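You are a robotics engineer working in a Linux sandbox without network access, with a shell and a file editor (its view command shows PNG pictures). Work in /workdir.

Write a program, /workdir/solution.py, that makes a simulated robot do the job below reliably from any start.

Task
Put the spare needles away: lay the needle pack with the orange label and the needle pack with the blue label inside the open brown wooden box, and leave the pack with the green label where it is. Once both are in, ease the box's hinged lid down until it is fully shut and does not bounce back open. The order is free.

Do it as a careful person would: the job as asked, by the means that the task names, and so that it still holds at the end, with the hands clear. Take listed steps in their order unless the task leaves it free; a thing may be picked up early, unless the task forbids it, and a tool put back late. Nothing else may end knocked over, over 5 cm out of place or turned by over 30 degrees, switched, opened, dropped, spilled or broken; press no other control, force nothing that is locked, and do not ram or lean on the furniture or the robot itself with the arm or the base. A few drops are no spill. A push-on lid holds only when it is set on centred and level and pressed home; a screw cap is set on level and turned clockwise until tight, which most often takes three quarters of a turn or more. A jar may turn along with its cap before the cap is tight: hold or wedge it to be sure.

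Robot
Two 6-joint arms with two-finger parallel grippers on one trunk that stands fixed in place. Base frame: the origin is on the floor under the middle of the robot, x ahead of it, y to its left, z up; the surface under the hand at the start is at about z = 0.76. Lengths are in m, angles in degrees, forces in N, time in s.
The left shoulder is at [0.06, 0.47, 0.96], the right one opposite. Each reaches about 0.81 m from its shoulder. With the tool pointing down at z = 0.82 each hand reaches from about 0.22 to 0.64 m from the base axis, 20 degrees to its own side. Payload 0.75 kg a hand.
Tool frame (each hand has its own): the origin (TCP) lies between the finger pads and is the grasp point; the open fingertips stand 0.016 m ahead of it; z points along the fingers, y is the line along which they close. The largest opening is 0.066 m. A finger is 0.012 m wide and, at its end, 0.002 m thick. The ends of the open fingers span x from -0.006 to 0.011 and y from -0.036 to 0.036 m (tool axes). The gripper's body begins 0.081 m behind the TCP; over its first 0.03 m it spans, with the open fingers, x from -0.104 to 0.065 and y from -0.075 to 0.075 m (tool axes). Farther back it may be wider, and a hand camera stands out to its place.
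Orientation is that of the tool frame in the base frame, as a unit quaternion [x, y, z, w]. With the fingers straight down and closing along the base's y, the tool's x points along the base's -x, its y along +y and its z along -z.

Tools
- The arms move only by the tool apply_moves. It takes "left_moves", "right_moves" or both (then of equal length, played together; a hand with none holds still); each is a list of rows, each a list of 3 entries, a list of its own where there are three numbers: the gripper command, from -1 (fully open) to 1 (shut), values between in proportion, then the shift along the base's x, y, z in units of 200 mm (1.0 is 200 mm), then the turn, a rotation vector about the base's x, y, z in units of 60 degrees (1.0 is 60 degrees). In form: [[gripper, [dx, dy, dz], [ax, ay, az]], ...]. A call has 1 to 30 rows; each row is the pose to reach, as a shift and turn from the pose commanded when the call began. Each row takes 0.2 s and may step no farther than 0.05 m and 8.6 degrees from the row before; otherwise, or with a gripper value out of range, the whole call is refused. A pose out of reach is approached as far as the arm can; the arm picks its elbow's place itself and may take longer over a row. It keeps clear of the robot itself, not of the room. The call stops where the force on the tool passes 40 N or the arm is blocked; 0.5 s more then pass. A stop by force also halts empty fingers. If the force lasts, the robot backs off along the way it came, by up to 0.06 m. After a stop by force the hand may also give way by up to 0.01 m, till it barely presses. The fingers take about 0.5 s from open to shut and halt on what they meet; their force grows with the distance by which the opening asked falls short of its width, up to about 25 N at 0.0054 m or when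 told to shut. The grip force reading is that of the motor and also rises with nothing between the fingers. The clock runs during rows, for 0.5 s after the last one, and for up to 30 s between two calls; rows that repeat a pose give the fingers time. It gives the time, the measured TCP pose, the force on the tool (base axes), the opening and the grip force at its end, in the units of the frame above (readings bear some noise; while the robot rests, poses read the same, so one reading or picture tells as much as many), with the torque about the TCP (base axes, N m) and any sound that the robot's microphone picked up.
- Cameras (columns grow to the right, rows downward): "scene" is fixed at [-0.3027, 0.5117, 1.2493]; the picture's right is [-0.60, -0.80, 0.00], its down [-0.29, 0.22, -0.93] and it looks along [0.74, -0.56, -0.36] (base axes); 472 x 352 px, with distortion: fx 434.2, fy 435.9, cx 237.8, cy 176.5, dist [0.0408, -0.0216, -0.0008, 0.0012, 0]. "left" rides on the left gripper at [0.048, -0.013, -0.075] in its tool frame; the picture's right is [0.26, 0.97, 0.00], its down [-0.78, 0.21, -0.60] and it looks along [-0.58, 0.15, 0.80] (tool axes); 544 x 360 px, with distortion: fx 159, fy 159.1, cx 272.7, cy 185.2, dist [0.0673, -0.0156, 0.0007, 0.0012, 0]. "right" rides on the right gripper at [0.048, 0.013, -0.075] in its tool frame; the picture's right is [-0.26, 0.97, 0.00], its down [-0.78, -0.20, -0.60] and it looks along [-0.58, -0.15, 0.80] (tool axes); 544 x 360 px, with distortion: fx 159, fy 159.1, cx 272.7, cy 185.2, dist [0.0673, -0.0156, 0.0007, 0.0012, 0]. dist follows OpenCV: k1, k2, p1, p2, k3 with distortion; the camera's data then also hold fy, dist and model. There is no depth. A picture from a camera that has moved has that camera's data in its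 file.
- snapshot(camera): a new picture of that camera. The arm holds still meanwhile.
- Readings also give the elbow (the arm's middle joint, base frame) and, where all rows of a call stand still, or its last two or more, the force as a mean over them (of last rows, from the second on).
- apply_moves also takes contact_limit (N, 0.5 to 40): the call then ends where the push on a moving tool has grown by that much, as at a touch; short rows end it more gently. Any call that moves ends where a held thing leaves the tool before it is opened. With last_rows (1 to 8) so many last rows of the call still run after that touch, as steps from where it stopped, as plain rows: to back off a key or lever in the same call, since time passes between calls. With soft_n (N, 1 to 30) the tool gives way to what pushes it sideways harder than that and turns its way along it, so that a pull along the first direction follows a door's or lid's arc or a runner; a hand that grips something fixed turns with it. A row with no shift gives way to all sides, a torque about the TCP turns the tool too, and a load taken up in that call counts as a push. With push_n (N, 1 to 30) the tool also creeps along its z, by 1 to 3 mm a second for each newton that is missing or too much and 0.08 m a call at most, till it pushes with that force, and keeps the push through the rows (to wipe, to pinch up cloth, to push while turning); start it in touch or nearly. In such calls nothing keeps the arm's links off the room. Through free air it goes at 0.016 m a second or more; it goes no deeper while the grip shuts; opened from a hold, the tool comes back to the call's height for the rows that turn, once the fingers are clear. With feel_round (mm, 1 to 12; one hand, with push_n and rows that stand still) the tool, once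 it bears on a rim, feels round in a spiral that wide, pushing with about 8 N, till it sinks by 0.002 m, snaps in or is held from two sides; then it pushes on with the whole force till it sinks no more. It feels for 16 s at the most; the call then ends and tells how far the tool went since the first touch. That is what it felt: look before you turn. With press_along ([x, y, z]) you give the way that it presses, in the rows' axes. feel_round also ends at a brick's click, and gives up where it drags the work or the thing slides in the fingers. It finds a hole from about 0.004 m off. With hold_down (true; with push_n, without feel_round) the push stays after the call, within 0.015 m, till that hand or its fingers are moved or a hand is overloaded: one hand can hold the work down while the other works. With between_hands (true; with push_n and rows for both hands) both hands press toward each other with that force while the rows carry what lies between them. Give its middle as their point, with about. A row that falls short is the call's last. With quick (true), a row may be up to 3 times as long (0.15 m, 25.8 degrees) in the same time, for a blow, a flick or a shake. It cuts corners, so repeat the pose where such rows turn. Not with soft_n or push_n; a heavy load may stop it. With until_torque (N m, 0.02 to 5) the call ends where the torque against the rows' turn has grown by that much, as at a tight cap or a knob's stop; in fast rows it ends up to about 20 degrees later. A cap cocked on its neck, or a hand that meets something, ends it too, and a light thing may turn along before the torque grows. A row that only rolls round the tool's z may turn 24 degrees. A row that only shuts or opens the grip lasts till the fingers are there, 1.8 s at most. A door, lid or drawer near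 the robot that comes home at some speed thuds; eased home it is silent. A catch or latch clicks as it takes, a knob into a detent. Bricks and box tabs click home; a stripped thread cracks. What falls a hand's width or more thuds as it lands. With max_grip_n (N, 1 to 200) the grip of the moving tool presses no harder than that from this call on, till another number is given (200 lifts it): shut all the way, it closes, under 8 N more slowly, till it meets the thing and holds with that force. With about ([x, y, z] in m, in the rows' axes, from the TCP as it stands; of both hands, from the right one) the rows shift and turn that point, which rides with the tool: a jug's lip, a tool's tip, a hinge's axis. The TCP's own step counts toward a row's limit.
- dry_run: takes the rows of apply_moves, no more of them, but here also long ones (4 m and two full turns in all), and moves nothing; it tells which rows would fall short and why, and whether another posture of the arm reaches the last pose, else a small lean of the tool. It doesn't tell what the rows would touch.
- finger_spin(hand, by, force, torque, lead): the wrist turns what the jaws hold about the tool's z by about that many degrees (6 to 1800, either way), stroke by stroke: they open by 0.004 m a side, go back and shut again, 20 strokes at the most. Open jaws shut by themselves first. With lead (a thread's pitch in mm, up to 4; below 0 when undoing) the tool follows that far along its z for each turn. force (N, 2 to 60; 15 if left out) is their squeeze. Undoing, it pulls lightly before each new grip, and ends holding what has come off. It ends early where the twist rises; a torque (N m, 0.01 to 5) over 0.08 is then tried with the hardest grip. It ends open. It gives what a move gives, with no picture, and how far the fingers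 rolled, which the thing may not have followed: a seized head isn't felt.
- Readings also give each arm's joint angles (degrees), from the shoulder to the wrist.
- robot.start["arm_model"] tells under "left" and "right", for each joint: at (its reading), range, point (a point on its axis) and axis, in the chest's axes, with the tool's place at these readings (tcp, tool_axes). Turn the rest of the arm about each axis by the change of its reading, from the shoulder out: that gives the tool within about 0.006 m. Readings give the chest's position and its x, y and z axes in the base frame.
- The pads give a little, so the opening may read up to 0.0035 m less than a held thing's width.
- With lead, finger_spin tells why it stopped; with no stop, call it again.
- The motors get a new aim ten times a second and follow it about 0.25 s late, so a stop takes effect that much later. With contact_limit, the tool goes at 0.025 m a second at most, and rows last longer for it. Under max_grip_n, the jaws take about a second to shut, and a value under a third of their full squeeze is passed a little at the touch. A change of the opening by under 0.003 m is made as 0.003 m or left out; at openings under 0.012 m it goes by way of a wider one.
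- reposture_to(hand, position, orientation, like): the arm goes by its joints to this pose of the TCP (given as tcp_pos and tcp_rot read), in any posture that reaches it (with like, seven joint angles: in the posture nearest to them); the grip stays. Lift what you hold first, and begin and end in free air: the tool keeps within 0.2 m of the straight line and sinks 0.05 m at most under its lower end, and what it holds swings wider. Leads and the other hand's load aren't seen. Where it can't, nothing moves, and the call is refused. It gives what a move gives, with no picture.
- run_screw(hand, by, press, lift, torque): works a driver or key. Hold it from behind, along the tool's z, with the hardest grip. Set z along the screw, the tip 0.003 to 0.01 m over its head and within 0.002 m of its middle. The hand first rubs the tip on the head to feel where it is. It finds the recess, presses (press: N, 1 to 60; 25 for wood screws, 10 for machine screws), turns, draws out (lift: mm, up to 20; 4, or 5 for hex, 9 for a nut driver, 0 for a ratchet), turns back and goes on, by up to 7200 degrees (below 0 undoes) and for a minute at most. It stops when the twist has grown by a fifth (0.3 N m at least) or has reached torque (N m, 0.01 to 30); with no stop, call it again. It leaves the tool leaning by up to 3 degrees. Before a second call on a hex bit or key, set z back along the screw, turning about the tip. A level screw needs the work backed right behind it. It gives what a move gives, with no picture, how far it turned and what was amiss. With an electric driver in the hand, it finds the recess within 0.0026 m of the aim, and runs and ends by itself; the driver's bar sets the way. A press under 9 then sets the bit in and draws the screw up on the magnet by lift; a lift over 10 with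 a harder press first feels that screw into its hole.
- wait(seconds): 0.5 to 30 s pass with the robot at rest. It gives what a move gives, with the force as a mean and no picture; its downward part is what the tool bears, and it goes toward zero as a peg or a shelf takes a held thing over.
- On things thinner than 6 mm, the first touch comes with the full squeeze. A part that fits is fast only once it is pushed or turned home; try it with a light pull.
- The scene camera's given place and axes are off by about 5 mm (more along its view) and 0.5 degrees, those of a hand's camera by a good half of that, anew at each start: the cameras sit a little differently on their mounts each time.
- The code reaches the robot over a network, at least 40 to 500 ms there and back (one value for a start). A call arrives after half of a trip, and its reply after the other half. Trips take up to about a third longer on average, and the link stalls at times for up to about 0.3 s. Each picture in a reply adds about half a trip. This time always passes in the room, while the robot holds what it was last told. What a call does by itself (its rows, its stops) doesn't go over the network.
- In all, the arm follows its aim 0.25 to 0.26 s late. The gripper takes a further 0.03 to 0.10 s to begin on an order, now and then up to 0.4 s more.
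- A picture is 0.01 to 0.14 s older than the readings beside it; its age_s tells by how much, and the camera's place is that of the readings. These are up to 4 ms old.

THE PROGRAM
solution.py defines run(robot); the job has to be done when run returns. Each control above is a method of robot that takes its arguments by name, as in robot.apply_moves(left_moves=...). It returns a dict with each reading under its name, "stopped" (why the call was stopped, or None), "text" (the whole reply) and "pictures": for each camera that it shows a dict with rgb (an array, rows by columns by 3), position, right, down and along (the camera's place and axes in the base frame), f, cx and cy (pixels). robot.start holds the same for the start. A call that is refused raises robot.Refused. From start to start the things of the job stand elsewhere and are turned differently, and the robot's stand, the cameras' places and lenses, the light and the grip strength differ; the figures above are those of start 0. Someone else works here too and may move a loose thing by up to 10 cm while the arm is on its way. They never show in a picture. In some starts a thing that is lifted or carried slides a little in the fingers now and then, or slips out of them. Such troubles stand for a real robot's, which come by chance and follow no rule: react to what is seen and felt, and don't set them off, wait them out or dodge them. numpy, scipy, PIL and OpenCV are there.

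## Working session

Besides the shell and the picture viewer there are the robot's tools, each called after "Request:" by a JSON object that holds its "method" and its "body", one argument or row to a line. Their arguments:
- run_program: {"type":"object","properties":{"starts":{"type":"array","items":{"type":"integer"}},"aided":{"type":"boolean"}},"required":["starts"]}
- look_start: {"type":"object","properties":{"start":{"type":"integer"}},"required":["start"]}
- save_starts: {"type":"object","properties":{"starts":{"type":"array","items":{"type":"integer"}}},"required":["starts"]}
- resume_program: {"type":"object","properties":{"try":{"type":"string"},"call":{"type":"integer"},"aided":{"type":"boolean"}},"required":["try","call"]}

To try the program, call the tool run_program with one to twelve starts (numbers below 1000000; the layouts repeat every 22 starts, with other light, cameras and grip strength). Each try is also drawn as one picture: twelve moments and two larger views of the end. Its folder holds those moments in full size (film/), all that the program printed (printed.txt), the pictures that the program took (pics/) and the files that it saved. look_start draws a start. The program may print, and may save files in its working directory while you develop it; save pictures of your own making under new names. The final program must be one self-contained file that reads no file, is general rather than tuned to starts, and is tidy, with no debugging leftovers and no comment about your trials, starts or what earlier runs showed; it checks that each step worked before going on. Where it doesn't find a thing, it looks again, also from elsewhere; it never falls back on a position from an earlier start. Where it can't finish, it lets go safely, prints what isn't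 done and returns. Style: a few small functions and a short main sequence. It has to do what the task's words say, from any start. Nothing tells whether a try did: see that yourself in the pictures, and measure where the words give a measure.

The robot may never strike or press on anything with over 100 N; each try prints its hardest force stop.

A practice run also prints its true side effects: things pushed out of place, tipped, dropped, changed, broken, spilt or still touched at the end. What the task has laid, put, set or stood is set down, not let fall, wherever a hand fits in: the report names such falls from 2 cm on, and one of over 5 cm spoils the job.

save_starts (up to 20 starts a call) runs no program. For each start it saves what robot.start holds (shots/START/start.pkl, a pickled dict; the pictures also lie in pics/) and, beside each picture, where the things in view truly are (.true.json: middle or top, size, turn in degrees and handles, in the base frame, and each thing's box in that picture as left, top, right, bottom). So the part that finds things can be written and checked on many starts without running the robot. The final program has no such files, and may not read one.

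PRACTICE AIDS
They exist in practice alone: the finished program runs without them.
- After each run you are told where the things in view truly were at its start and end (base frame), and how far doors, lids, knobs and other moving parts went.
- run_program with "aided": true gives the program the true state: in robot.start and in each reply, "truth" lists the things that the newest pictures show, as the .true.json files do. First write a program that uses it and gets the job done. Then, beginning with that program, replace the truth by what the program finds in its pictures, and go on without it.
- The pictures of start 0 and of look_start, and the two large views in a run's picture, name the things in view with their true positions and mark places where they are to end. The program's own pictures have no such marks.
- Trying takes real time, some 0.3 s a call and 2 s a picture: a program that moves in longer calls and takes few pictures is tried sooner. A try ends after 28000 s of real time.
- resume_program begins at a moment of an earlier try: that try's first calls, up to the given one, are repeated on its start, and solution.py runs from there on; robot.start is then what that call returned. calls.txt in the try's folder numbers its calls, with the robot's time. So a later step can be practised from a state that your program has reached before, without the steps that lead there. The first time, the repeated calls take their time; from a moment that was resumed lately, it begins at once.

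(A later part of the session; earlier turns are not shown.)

```bash
cd /workdir && python3 dev/brief.py 014 | cut -c1-420; sed -n 1,32p runs/014_start22/log.txt | cut -c1-250
```

```text
014_start20 f 0l:bXo 
   ORANGE f 1r:Xgo [r] 2r:Xo 3r:Xo got 4r:X laid f 5l:bXo 
   BLUE f 6l:bXo [l] 7l:b 8l:b got 9l:X laid f 10l:bXo 
   LID f 11l:bXo left [0,0,40,0] 12l:X 13l:X knob <left> down <left> f 14l:X left [0,0,40,0] 15l:X NOKNOB f 16l:X left [0,0,40,0] 17l:X NOKNOB f 18l:X left [0,-45,60,20] 19l:X NOKNOB f 20l:X Not done: no arm can follow the lid's knob
014_start22 f 0l:bX 1l:bXgo 
   ORANGE f 2r:Xgo [l cross] 3l:Xo 4l:Xo MISS f 5r:Xgo [l cross] 6l:Xo MISS f 7r:Xgo [r RELAY] 8r:o MISS f 9r:Xgo [r RELAY] 10r:o MISS f 11r:Xgo [r RELAY] 12r:o MISS f 13r:Xgo [r RELAY] 14r:o MISS f 15r:Xgo [r RELAY] 16r:o MISS f 17r:Xgo [r RELAY] 18r: MISS f 19r:Xgo [l] 20l:X MISS f 21r:Xg 22r:Xg 23r:Xg 24l:b 25r:Xg 26r:g 27l:bX 28r:g 29l:bX 30l:b 31r:Xg 32r:Xg 33l: 34r: 35l: 36l:bX 37r:Xg 38r: 39l:bX 40r: 41l: Not 
014_start26 f 0l:b 1r:bX 2r:bXg 
   ORANGE f 3l:bX 4r:bX 5r:Xgo 6r:Xgo [r] 7r:Xo 8r:o got 9r:X laid f 10r:bXgo 
   BLUE f 11l:bX [l RELAY] 12l:bX 13l:bX got laid f 14l:bX [l RELAY] 15l:bX 16l:bX got laid f 17l:bX [l RELAY] 18l:bX 19l:bX got laid f 20l:bX [r] 21r:bX 22r:bX MISS f 23l:bX [r] 24r:bX 25r:bX got 26r:X 27r:X laid f 28r:bXgo 
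   LID f 29r:bXgo left [0,15,50,30] 30l:X 31l:X knob down click f 32r:Xg 
014_start28 f 0l:bX 1r:bX 
   ORANGE f 2l:bX 3r:Xgo 4r:Xgo [r] 5r:Xo 6r:o got 7r:X laid f 8r:bXgo 
   BLUE f 9l:bX [l] 10l:bX MISS f 11l:bX [l] 12l:b 13l:b got 14l:X 15l:X laid f 16r:bXgo 
   LID f 17r:bXgo right [0,0,40,0] 18r:X 19r:X knob <left> down click f 20r:Xg 
014_start36 f 0l:bX 1l:b 
   ORANGE f 2l:bX 3r:Xgo 4r:Xo [r] 5r:Xo 6r:Xo got 7r:X laid f 8r:Xgo 
   BLUE f 9l:bX [l RELAY] 10l:b 11l:b got laid f 12l:bXo [r] 13r:bX 14r:bX got 15r:X laid f 16r:bXgo 
   LID f 17r:bXgo right [0,0,40,0] 18r:X 19r:X knob <left> down click f 20r:Xg 
014_start38 f 0l:bX 
   ORANGE f 1l:bXo 2r:Xgo [r RELAY] 3r:o 4r:o got laid f 5r:Xgo [l] 6l:Xo 7l:Xo got 8l:X laid f 9l:bXo 
   BLUE f 10l:bX [l] 11l:X MISS f 12l:bX [l] 13l:bX 14l:bX MISS f 15l:bX [l] 16l:bX MISS f 17l:bX [l] 18l:bX 19l:X MISS f 20l:bX [l] 21l:bX 22l:X MISS f 23l:bX [l] 24l:bX 25l:X MISS f 26l:bX [l] 27l:bX 28l:bX MISS f 29l:bX [l] 30l:bX 31l:X MISS f 32l:bX [l] 33l:bX 34l:X MISS f 35l:bX [l] 36l:bX 37l:X MISS Not done: the blue pack could not be brought into the box
> find box
    t=4.3 apply_moves r n=17 pos [0.3299, -0.4233, 1.0421] F [13.4, 3.3, 6.8] gap 0.0661 0.0 
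    t=7.2 apply_moves l n=10 pos [0.2965, 0.1509, 1.001] F [-6.9, 11.9, -3.9] gap 0.0661 0.1 
  LOOK#0 left box:0.61 box:0.55 box:0.35 box:0.35 blue:0.81 seen=['blue', 'box'] blue=[0.353, 0.185, 129.696] box=[0.384, 0.059, 166.891] lid=100.1 off=[0.1, 0.4, 0.5, -1.8, -1.8, -0.2] cpu=3.2
    t=13.2 apply_moves l n=6 pos [0.3489, 0.0674, 1.0149] F [-13.8, 21.2, -10.1] gap 0.0661 0.0 
  LOOK#1 left box:0.64 box:0.68 box:0.63 box:0.60 box:0.34 box:0.36 box:0.36 box:0.64 box:0.64 box:0.64 box:0.61 box:0.37 box:0.64 box:0.68 box:0.68 box:0.34 box:0.64 box:0.63 box:0.69 box:0.68 box:0.45 box:0.64 box:0.64 box:0.68 box:0.64 box:0.46 bo
> stow orange
> find orange
    t=28.4 apply_moves l n=17 pos [0.3437, 0.4191, 1.0548] F [14.3, -3.3, 6.8] gap 0.0661 0.1 
    t=32.4 apply_moves r n=15 pos [0.2801, -0.1172, 1.008] F [-7.2, -12.4, -3.3] gap 0.0661 0.1 
  LOOK#2 right box:0.67 box:0.76 orange:0.81 green:0.73 seen=['box', 'green', 'orange'] box=[0.387, 0.091, 166.994] green=[0.409, -0.207, 272.79] orange=[0.34, -0.09, 341.673] lid=97.9 off=[-0.6, -0.8, 3.6, -2.8, -9.8, -4.2] cpu=1.9
> plan_carry orange
< plan_carry left z=[0.5, 0.0, -0.87] w=0.056 box_spots
> pick left orange
    t=42.4 apply_moves r n=15 pos [0.3077, -0.4129, 1.0696] F [12.9, 2.7, 6.0] gap 0.0661 0.1 
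    t=50.7 apply_moves l n=30 pos [0.2831, -0.0781, 0.8946] F [-2.9, 13.9, 2.5] gap 0.0661 0.0 
    t=52.4 apply_moves l n=4 pos [0.2743, -0.0949, 0.8473] F [1.2, -9.0, 5.0] gap 0.0661 0.2 
  LOOK#3 left box:0.63 box:0.64 orange:0.90 seen=['box', 'orange'] box=[0.383, 0.099, 167.865] orange=[0.33, -0.099, 339.635] lid=99.3 off=[2.4, -3.3, 6.0, -0.1, -0.5, 1.2] cpu=0.7
    t=55.8 apply_moves l n=6 pos [0.29, -0.1224, 0.8091] F [-7.1, 26.0, 4.1] gap 0.0661 0.0 
  LOOK#4 left box:0.43 box:0.45 orange:0.87 seen=['box', 'orange'] box=[0.386, 0.09, 166.421] orange=[0.329, -0.106, 338.901] lid=98.5 off=[2.3, -2.5, 4.7, -0.6, -0.7, 2.2] cpu=0.6
< pick False
> let_go left
    t=59.2 apply_moves l n=6 pos [0.29, -0.1188, 0.8576] F [-1.6, 4.5, -8.3] gap 0.0661 0.0 
> find orange
    t=67.4 apply_moves l n=30 pos [0.3838, 0.3012, 1.0628] F [14.7, -9.2, 5.0] gap 0.0661 0.1 
    t=69.7 apply_moves l n=7 pos [0.3492, 0.4102, 1.0788] F [13.7, -4.0, 6.6] gap 0.0661 0.0 
    t=73.7 apply_moves r n=15 pos [0.2759, -0.1165, 1.0253] F [-8.3, -16.1, -5.7] gap 0.0661 0.1 
  LOOK#5 right box:0.68 box:0.68 orange:0.90 green:0.87 seen=['box', 'green', 'orange'] box=[0.39, 0.096, 166.147] green=[0.403, -0.215, 269.893] orange=[0.337, -0.092, 339.425] lid=96.6 off=[-0.1, -3.1, 4.3, -2.8, -8.4, -1.4] cpu=2.1
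> plan_carry orange
< plan_carry left z=[0.5, 0.0, -0.87] w=0.056 box_spots
> pick left orange
    t=84.1 apply_moves r n=15 pos [0.3217, -0.4144, 1.0615] F [12.8, 4.2, 5.8] gap 0.0661 0.0 
```

View /workdir/runs/014_start22/film.png

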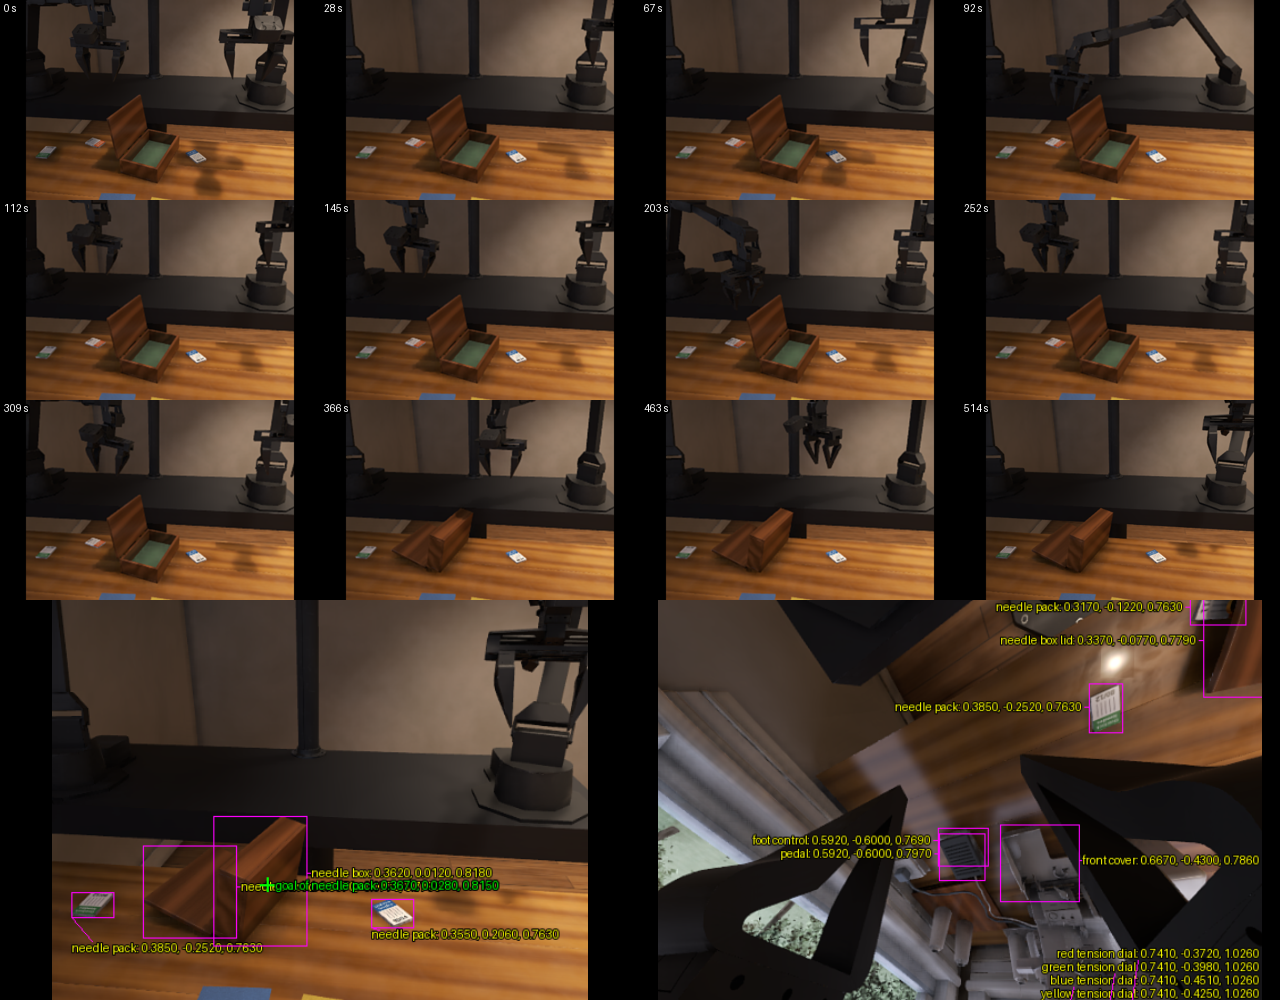

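```bash
cd /workdir && export OMP_NUM_THREADS=1 OPENBLAS_NUM_THREADS=1 && python3 dev/looks.py 014_start22 1 2 5 8 @014_start38 11 14 19 @014_start20 14 15 c=3; for s in 22 38 26; do echo == $s; grep LOOK runs/014_start$s/log.txt | sed -E 's/(box:[0-9.]+ box:[0-9.]+)( box:[0-9.]+)+/\1../; s/seen=\[[^]]*\]//; s/ cpu.*//; s/green=[^]]*\]//; s/, / /g' | cut -c1-220 | awk -v s=$s '(s==22&&NR<10)||(s==38&&NR>9&&NR<17)||(s==26&&NR>11&&NR<24)'; done
```

```text
== 22
  LOOK#0 left box:0.61 box:0.55.. blue:0.81  blue=[0.353 0.185 129.696] box=[0.384 0.059 166.891] lid=100.1 off=[0.1 0.4 0.5 -1.8 -1.8 -0.2]
  LOOK#1 left box:0.64 box:0.68.. orange:0.89 blue:0.84 green:0.84  blue=[0.345 0.212 128.494] box=[0.373 0.082 166.287]  orange=[0.317 -0.119 339.92] lid=99.6 off=[-0.0 -1.6 2.3 -0.2 0.8 0.2]
  LOOK#2 right box:0.67 box:0.76 orange:0.81 green:0.73  box=[0.387 0.091 166.994]  orange=[0.34 -0.09 341.673] lid=97.9 off=[-0.6 -0.8 3.6 -2.8 -9.8 -4.2]
  LOOK#3 left box:0.63 box:0.64 orange:0.90  box=[0.383 0.099 167.865] orange=[0.33 -0.099 339.635] lid=99.3 off=[2.4 -3.3 6.0 -0.1 -0.5 1.2]
  LOOK#4 left box:0.43 box:0.45 orange:0.87  box=[0.386 0.09 166.421] orange=[0.329 -0.106 338.901] lid=98.5 off=[2.3 -2.5 4.7 -0.6 -0.7 2.2]
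  LOOK#5 right box:0.68 box:0.68 orange:0.90 green:0.87  box=[0.39 0.096 166.147]  orange=[0.337 -0.092 339.425] lid=96.6 off=[-0.1 -3.1 4.3 -2.8 -8.4 -1.4]
  LOOK#6 left box:0.38 box:0.54 orange:0.89  box=[0.412 0.08 162.977] orange=[0.35 -0.119 340.332] lid=97.8 off=[4.4 1.9 -4.5 -3.7 3.0 6.6]
  LOOK#7 right box:0.68 box:0.79 orange:0.92 green:0.82  box=[0.408 0.102 170.264]  orange=[0.369 -0.096 343.039] lid=95.7 off=[-5.6 -1.2 -0.7 -1.1 -5.8 -11.9]
  LOOK#8 right box:0.00 box:0.00 orange:0.79  orange=[0.372 -0.124 344.045] lid=95.3 off=[-5.3 0.6 -2.5 -1.5 -4.1 -11.6]
== 38
  LOOK#9 left box:0.67 box:0.67.. orange:1.09 blue:0.76  blue=[0.244 0.31 136.834] box=[0.292 0.162 -146.141] orange=[0.318 0.177 33.486] lid=99.1 off=[0.8 -0.5 0.1 -2.4 -1.1 -3.9]
  LOOK#10 left box:0.76 box:0.77.. blue:0.82  blue=[0.25 0.32 132.171] box=[0.285 0.167 -150.474] lid=100.6 off=[0.4 -0.0 -0.6 -2.1 0.6 0.2]
  LOOK#11 left box:0.69 box:0.69  box=[0.295 0.154 -151.042] lid=99.8 off=[-0.3 3.3 -3.2 -1.3 -1.6 -0.8]
  LOOK#12 left box:0.75 box:0.75.. blue:0.83  blue=[0.266 0.307 132.693] box=[0.303 0.155 -149.848] lid=99.0 off=[0.7 4.5 -4.1 -2.0 -0.3 -0.2]
  LOOK#13 left box:0.72 box:0.71 blue:0.97  blue=[0.265 0.323 133.972] box=[0.303 0.171 -149.263] lid=99.8 off=[3.4 1.8 -2.3 -2.0 0.5 1.9]
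  LOOK#14 left box:0.79 box:0.79 blue:0.70  blue=[0.264 0.332 223.101] box=[0.298 0.168 -150.438] lid=99.6 off=[2.7 1.7 -2.3 -2.2 0.2 1.3]
  LOOK#15 left box:0.73 box:0.73.. blue:0.85  blue=[0.26 0.32 131.99] box=[0.294 0.168 -151.041] lid=101.8 off=[2.6 1.4 -1.7 -2.2 0.3 2.7]
== 26
  LOOK#11 left box:0.74 box:0.75 blue:0.81  blue=[0.358 0.16 151.319] box=[0.377 -0.077 -336.774] lid=101.2 off=[1.7 -3.1 3.9 -2.4 -4.0 -2.3]
  LOOK#12 left box:0.73 box:0.74 blue:0.93  blue=[0.365 0.171 149.821] box=[0.377 -0.078 -336.035] lid=102.9 off=[4.1 -3.6 5.7 -4.7 -6.8 1.5]
  LOOK#13 left box:0.75 box:0.76 blue:0.96  blue=[0.374 0.166 151.254] box=[0.39 -0.085 -336.644] lid=103.3 off=[3.6 -1.7 2.7 -3.7 -6.2 -0.5]
  LOOK#14 left box:0.70 box:0.64 blue:0.79  blue=[0.356 0.126 128.026] box=[0.385 -0.076 -338.983] lid=102.8 off=[1.6 -0.9 2.6 -1.0 -4.8 -1.4]
  LOOK#15 left box:1.03 box:1.03 blue:0.79  blue=[0.354 0.133 124.989] box=[0.377 -0.075 -341.005] lid=102.2 off=[1.5 -2.0 2.6 -1.1 -4.2 0.7]
  LOOK#16 left box:1.08 box:1.09 blue:0.90  blue=[0.352 0.133 124.387] box=[0.375 -0.078 -341.861] lid=102.0 off=[1.4 -1.0 1.5 -1.3 -3.2 1.5]
  LOOK#17 left box:0.77 box:0.76 blue:0.80  blue=[0.321 0.13 127.424] box=[0.372 -0.064 -339.761] lid=101.9 off=[1.7 -3.1 5.4 -1.1 -4.7 -0.1]
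  LOOK#18 left box:0.99 box:1.00 blue:0.78  blue=[0.32 0.138 128.835] box=[0.379 -0.059 -337.764] lid=102.4 off=[1.7 -4.0 6.4 -1.0 -5.6 -2.5]
  LOOK#19 left box:1.10 box:1.11 blue:0.89  blue=[0.314 0.132 124.517] box=[0.365 -0.072 -341.732] lid=102.0 off=[0.6 -2.6 4.3 -1.2 -3.9 0.7]
  LOOK#20 left box:0.75 box:0.75 blue:0.79  blue=[0.311 0.128 123.131] box=[0.363 -0.062 -338.295] lid=102.8 off=[0.3 -5.1 8.5 -1.3 -6.4 -2.7]
  LOOK#21 right box:0.69 box:0.35 blue:0.97  blue=[0.306 0.133 122.244] box=[0.351 -0.059 -338.299] lid=103.9 off=[-0.1 -1.7 2.2 5.6 -2.5 -0.3]
  LOOK#22 right box:0.85 box:0.30 blue:0.95  blue=[0.287 0.133 121.142] box=[0.34 -0.067 -340.713] lid=104.6 off=[2.6 -0.3 -0.5 3.0 1.5 3.8]
```

View /workdir/dev/a.png

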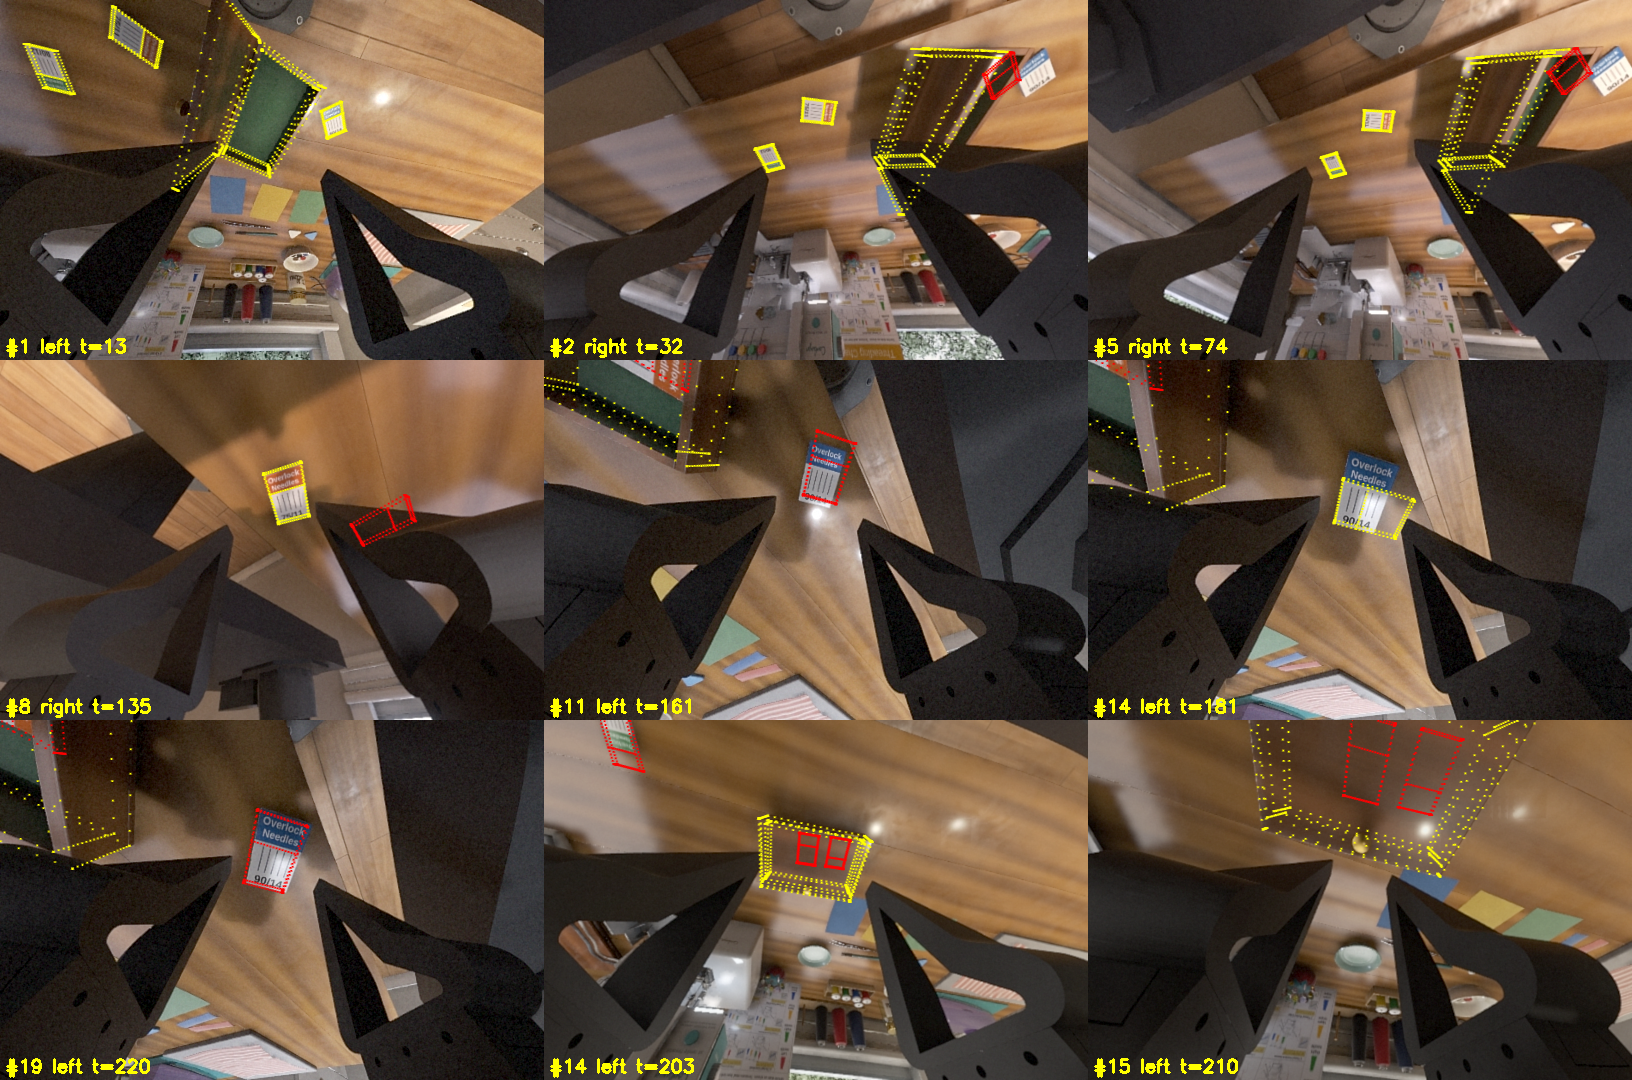

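```bash
cd /workdir && grep -A42 "LOOK#13" runs/014_start20/log.txt | sed -E 's/(box:[0-9.]+ box:[0-9.]+)( box:[0-9.]+)+/\1../; s/apply_moves //; s/; the commanded.*//' | cut -c1-170; for r in 013_start7 013_start8 013_start17 014_start26 014_start28 014_start36 012_start3 012_start12; do echo $r; sed -n '/> ease_down/,/> let_go/p' runs/$r/log.txt | grep apply_moves | sed -E 's/.*apply_moves . //; s/pos //' | tr '\n' '|' | cut -c1-620; echo; done
```

```text
  LOOK#13 left box:0.82 box:0.83 seen=['box'] box=[0.388, 0.096, -264.202] lid=101.9 off=[-0.1, 1.0, -1.0, 0.8, -0.5, -0.2] cpu=0.4
    t=176.8 l n=5 pos [0.2849, 0.0945, 0.9091] F [-1.2, 0.3, 5.0] gap 0.0351 0.1 
    t=179.9 l n=3 pos [0.2852, 0.0948, 0.9078] F [-1.2, -0.6, 4.1] gap 0.015 2.8 
< take_knob True
> ease_down left
    t=181.6 l n=30 pos [0.2935, 0.0922, 0.9093] F [0.7, -1.1, 0.0] gap 0.0135 2.4 
      TEXT stopped in row 3 (left hand): the held thing left the tool
    t=188.1 l n=30 pos [0.4216, 0.1047, 0.8711] F [-12.8, 13.5, 2.1] gap 0.0135 2.5 
    t=190.7 l n=10 pos [0.432, 0.1057, 0.8434] F [-9.9, 9.8, 2.7] gap 0.0135 2.1 
< ease_down True
    t=191.9 l n=3 pos [0.433, 0.1048, 0.8423] F [0.9, -0.8, 6.2] gap 0.0132 2.1 
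    t=193.0 l n=3 pos [0.4335, 0.1045, 0.8402] F [4.8, -3.7, 5.8] gap 0.0132 2.4 
    t=194.7 l n=3 pos [0.433, 0.1045, 0.8358] F [4.1, -3.1, 1.3] gap 0.0 0.6 
      TEXT stopped in row 3 (left hand): the held thing left the tool
> let_go left
    t=196.4 l n=3 pos [0.433, 0.1047, 0.8357] F [4.0, -2.9, 0.3] gap 0.036 0.1 
    t=198.2 l n=6 pos [0.4308, 0.1062, 0.8921] F [-0.5, 0.7, -8.2] gap 0.036 0.0 
> find box
    t=200.4 l n=3 pos [0.4312, 0.1066, 0.8924] F [1.3, -1.0, 1.4] gap 0.066 0.1 
    t=202.6 l n=8 pos [0.3451, 0.1003, 1.0133] F [6.3, -6.0, -4.5] gap 0.066 0.0 
  LOOK#14 left box:0.69 box:0.70 seen=['box'] box=[0.399, 0.097, -265.171] lid=-1.3 off=[0.1, 0.5, -1.7, -2.0, 0.7, -0.0] cpu=1.7
> plan_swing
< plan_swing left [0, 0, 40, 0]
> take_knob left
    t=208.1 l n=3 pos [0.3447, 0.1004, 1.0165] F [6.6, -6.6, -2.1] gap 0.0351 0.0 
    t=210.3 l n=8 pos [0.4506, 0.1074, 0.905] F [-17.9, 14.7, -1.4] gap 0.0351 0.1 
  LOOK#15 left box:0.70 box:0.70 seen=['box'] box=[0.421, 0.099, -261.611] lid=-0.2 off=[3.0, 4.4, -7.7, -3.3, 3.5, -0.1] cpu=0.3
< take_knob False
> let_go left
    t=212.4 l n=6 pos [0.4543, 0.1071, 0.958] F [-2.3, 2.3, -8.3] gap 0.0351 0.1 
> find box
    t=214.6 l n=3 pos [0.4543, 0.1073, 0.9581] F [3.4, -3.6, 1.0] gap 0.066 0.0 
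    t=216.2 r n=5 pos [0.2693, -0.4235, 0.9845] F [11.3, 2.0, 4.9] gap 0.0462 0.1 
    t=217.9 l n=6 pos [0.3633, 0.1036, 1.0058] F [15.2, -19.5, 5.3] gap 0.066 0.1 
  LOOK#16 left box:0.63 box:0.77.. seen=['box'] box=[0.417, 0.085, -261.74] lid=-3.3 off=[4.7, 15.0, -27.6, -7.3, 15.8, 0.4] cpu=7.0
> plan_swing
< plan_swing left [0, 0, 40, 0]
> take_knob left
    t=228.8 l n=3 pos [0.3621, 0.1037, 1.0074] F [4.0, -6.0, -3.6] gap 0.0351 0.0 
    t=230.2 r n=4 pos [0.2898, -0.4193, 0.9962] F [-8.7, -4.3, -3.5] gap 0.0462 0.1 
    t=232.1 l n=7 pos [0.4166, 0.117, 0.9039] F [-0.3, -0.3, 5.5] gap 0.0351 0.1 
  LOOK#17 left box:0.25 box:0.31.. seen=['box'] box=[0.45, 0.077, -259.399] lid=-5.4 off=[4.9, 19.4, -33.8, -6.9, 18.9, 1.4] cpu=3.9
< take_knob False
013_start7
n=30 [0.2855, -0.0181, 0.8739] F [-9.0, -16.4, 0.3] gap 0.0133 4.1 |n=11 [0.2707, -0.0109, 0.8403] F [-8.3, -17.5, 0.8] gap 0.0135 4.6 |n=3 [0.2712, -0.0105, 0.839] F [1.3, 4.9, 4.6] gap 0.0135 4.3 |n=3 [0.271, -0.0104, 0.8375] F [0.5, 1.9, 5.7] gap 0.0135 4.6 |n=3 [0.2711, -0.0106, 0.8341] F [-2.7, -4.5, 7.5] gap 0.0135 4.9 |n=3 [0.2712, -0.0099, 0.8332] F [2.1, 4.1, 10.2] gap 0.0135 4.3 |n=3 [0.2712, -0.0098, 0.833] F [-1.4, -2.2, 12.5] gap 0.0135 5.0 |n=3 [0.2719, -0.009, 0.8327] F [-0.5, -1.8, 14.5] gap 0.0135 4.3 |n=3 [0.272, -0.0087, 0.8314] F [0.4, 0.4, 16.7] gap 0.0133 3.9 |n=3 [0.2723, -0.0085, 0.8299] F

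013_start8
n=30 [0.4159, 0.0697, 0.9186] F [3.9, -3.3, 0.9] gap 0.0134 2.7 |n=30 [0.3637, -0.0439, 0.8573] F [-15.2, 19.7, 1.5] gap 0.0142 4.7 |n=5 [0.363, -0.0463, 0.8498] F [-16.0, 21.7, 5.5] gap 0.0144 4.7 |n=3 [0.3631, -0.0467, 0.8442] F [5.5, -7.7, 4.0] gap 0.0144 2.3 |n=3 [0.3631, -0.0465, 0.843] F [0.9, -0.1, 4.1] gap 0.0141 2.4 |n=3 [0.3634, -0.0473, 0.8426] F [0.3, 0.2, 5.5] gap 0.0139 2.4 |n=3 [0.3636, -0.0483, 0.8424] F [4.3, -5.3, 7.2] gap 0.0139 2.8 |n=3 [0.3636, -0.0484, 0.8421] F [-5.6, 8.0, 7.8] gap 0.0139 1.9 |n=3 [0.3642, -0.0494, 0.8415] F [5.6, -5.0, 11.3] gap 0.0139 2.0 |n=3 [0.3644, -0.0503, 0.8411] F 

013_start17
n=30 [0.4052, 0.1101, 0.8638] F [-12.9, 10.4, 1.6] gap 0.0133 4.6 |n=11 [0.4198, 0.1098, 0.8326] F [-13.0, 12.5, 5.8] gap 0.0136 5.0 |n=3 [0.4212, 0.1087, 0.8323] F [-3.1, 2.1, 6.6] gap 0.0136 2.7 |n=3 [0.4214, 0.1086, 0.832] F [-0.1, -0.7, 9.6] gap 0.0136 2.9 |n=3 [0.4223, 0.1084, 0.8313] F [-1.0, -0.5, 12.1] gap 0.0139 3.1 |n=3 [0.4223, 0.1084, 0.8294] F [1.3, -1.9, 12.9] gap 0.0139 3.3 {'heard': 'click'}|n=3 [0.4223, 0.1085, 0.8292] F [-1.6, 1.4, 10.2] gap 0.0139 3.3 |n=3 [0.4223, 0.1085, 0.8292] F [-0.2, 0.3, 6.6] gap 0.0139 3.7 |

014_start26
n=30 [0.3834, -0.1144, 0.8524] F [-10.6, 23.4, 3.7] gap 0.0152 5.2 |n=7 [0.3845, -0.1198, 0.8345] F [-13.9, 29.7, 2.1] gap 0.0159 4.4 |n=3 [0.385, -0.1206, 0.8317] F [12.6, -21.8, 4.6] gap 0.0159 4.7 |n=3 [0.3851, -0.1207, 0.8317] F [-14.1, 28.9, 4.2] gap 0.0159 4.6 |n=3 [0.3849, -0.1211, 0.8301] F [10.7, -19.8, 9.3] gap 0.0159 5.4 {'heard': 'click'}|n=3 [0.3847, -0.1208, 0.8302] F [-8.6, 17.4, 3.0] gap 0.0159 4.7 |

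014_start28
n=30 [0.3214, -0.0214, 0.8751] F [-1.4, -1.5, -0.7] gap 0.0138 3.3 |n=12 [0.309, -0.008, 0.8417] F [2.1, 3.7, 4.5] gap 0.0138 4.0 |n=3 [0.3086, -0.0072, 0.8383] F [1.2, 1.3, 4.6] gap 0.0138 4.0 |n=3 [0.3081, -0.0067, 0.8351] F [0.7, 2.9, 4.5] gap 0.0138 4.1 |n=3 [0.3079, -0.0064, 0.8335] F [2.0, 3.0, 6.7] gap 0.0138 3.7 |n=3 [0.3081, -0.006, 0.833] F [0.2, 0.8, 9.1] gap 0.0138 3.8 |n=3 [0.3086, -0.0054, 0.8324] F [-1.0, -1.8, 11.6] gap 0.0138 4.3 |n=3 [0.3088, -0.0048, 0.8314] F [1.6, 3.1, 13.9] gap 0.0138 4.7 |n=3 [0.3089, -0.0047, 0.8302] F [-1.6, -2.1, 15.9] gap 0.0138 3.8 {'heard': 'click'}|n=3 [0.3089, -0.00

014_start36
n=30 [0.4406, -0.1143, 0.867] F [-0.6, 0.6, -1.5] gap 0.0139 3.8 |n=11 [0.4538, -0.1207, 0.8388] F [-10.7, -9.5, 2.2] gap 0.0139 3.3 |n=3 [0.455, -0.12, 0.838] F [4.8, 4.2, 4.7] gap 0.0139 3.4 |n=3 [0.4556, -0.1203, 0.8355] F [1.7, 1.6, 4.8] gap 0.0139 3.0 |n=3 [0.4566, -0.1197, 0.8336] F [2.9, 3.3, 5.8] gap 0.0139 3.0 |n=3 [0.4568, -0.1199, 0.833] F [-8.4, -6.9, 8.1] gap 0.0139 3.5 |n=3 [0.4574, -0.1194, 0.832] F [8.7, 7.6, 13.4] gap 0.0139 3.8 |n=3 [0.4574, -0.1194, 0.8319] F [3.3, 1.1, 14.8] gap 0.0139 3.5 |n=3 [0.4575, -0.1193, 0.8318] F [-9.5, -8.4, 16.9] gap 0.0139 2.9 |n=3 [0.4591, -0.1182, 0.8301] F [2.4,

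012_start3
n=30 [0.4299, 0.1387, 0.9079] F [-0.9, -0.5, -0.8] gap 0.0134 3.3 |n=30 [0.4317, 0.0124, 0.8544] F [-8.8, 11.8, 2.3] gap 0.0137 4.7 |n=7 [0.4303, 0.0084, 0.8386] F [-13.7, 16.1, 1.9] gap 0.0139 4.4 |n=3 [0.4306, 0.0081, 0.8354] F [6.4, -8.1, 4.6] gap 0.0139 5.2 |n=3 [0.4308, 0.0079, 0.8342] F [5.7, -4.7, 5.3] gap 0.0139 5.4 |n=3 [0.4305, 0.0076, 0.8331] F [-7.9, 10.1, 6.2] gap 0.0139 4.9 |n=3 [0.4308, 0.0075, 0.8313] F [8.8, -9.5, 12.3] gap 0.0142 3.2 |n=3 [0.4312, 0.007, 0.8313] F [-9.0, 10.7, 12.4] gap 0.0144 4.1 |n=3 [0.4315, 0.0064, 0.8309] F [6.0, -5.6, 15.2] gap 0.0146 4.7 |n=3 [0.4316, 0.0063, 0.8307] F [-

012_start12
n=30 [0.421, -0.0613, 0.8489] F [-19.7, 27.6, 0.0] gap 0.014 3.6 |n=8 [0.4244, -0.0698, 0.8359] F [-11.0, 16.9, 3.8] gap 0.0159 4.1 |n=3 [0.4247, -0.0708, 0.8322] F [18.9, -23.4, 8.1] gap 0.0159 3.6 {'heard': 'click'}|n=3 [0.4242, -0.0703, 0.832] F [-19.9, 28.0, 1.2] gap 0.0159 4.0 |
```

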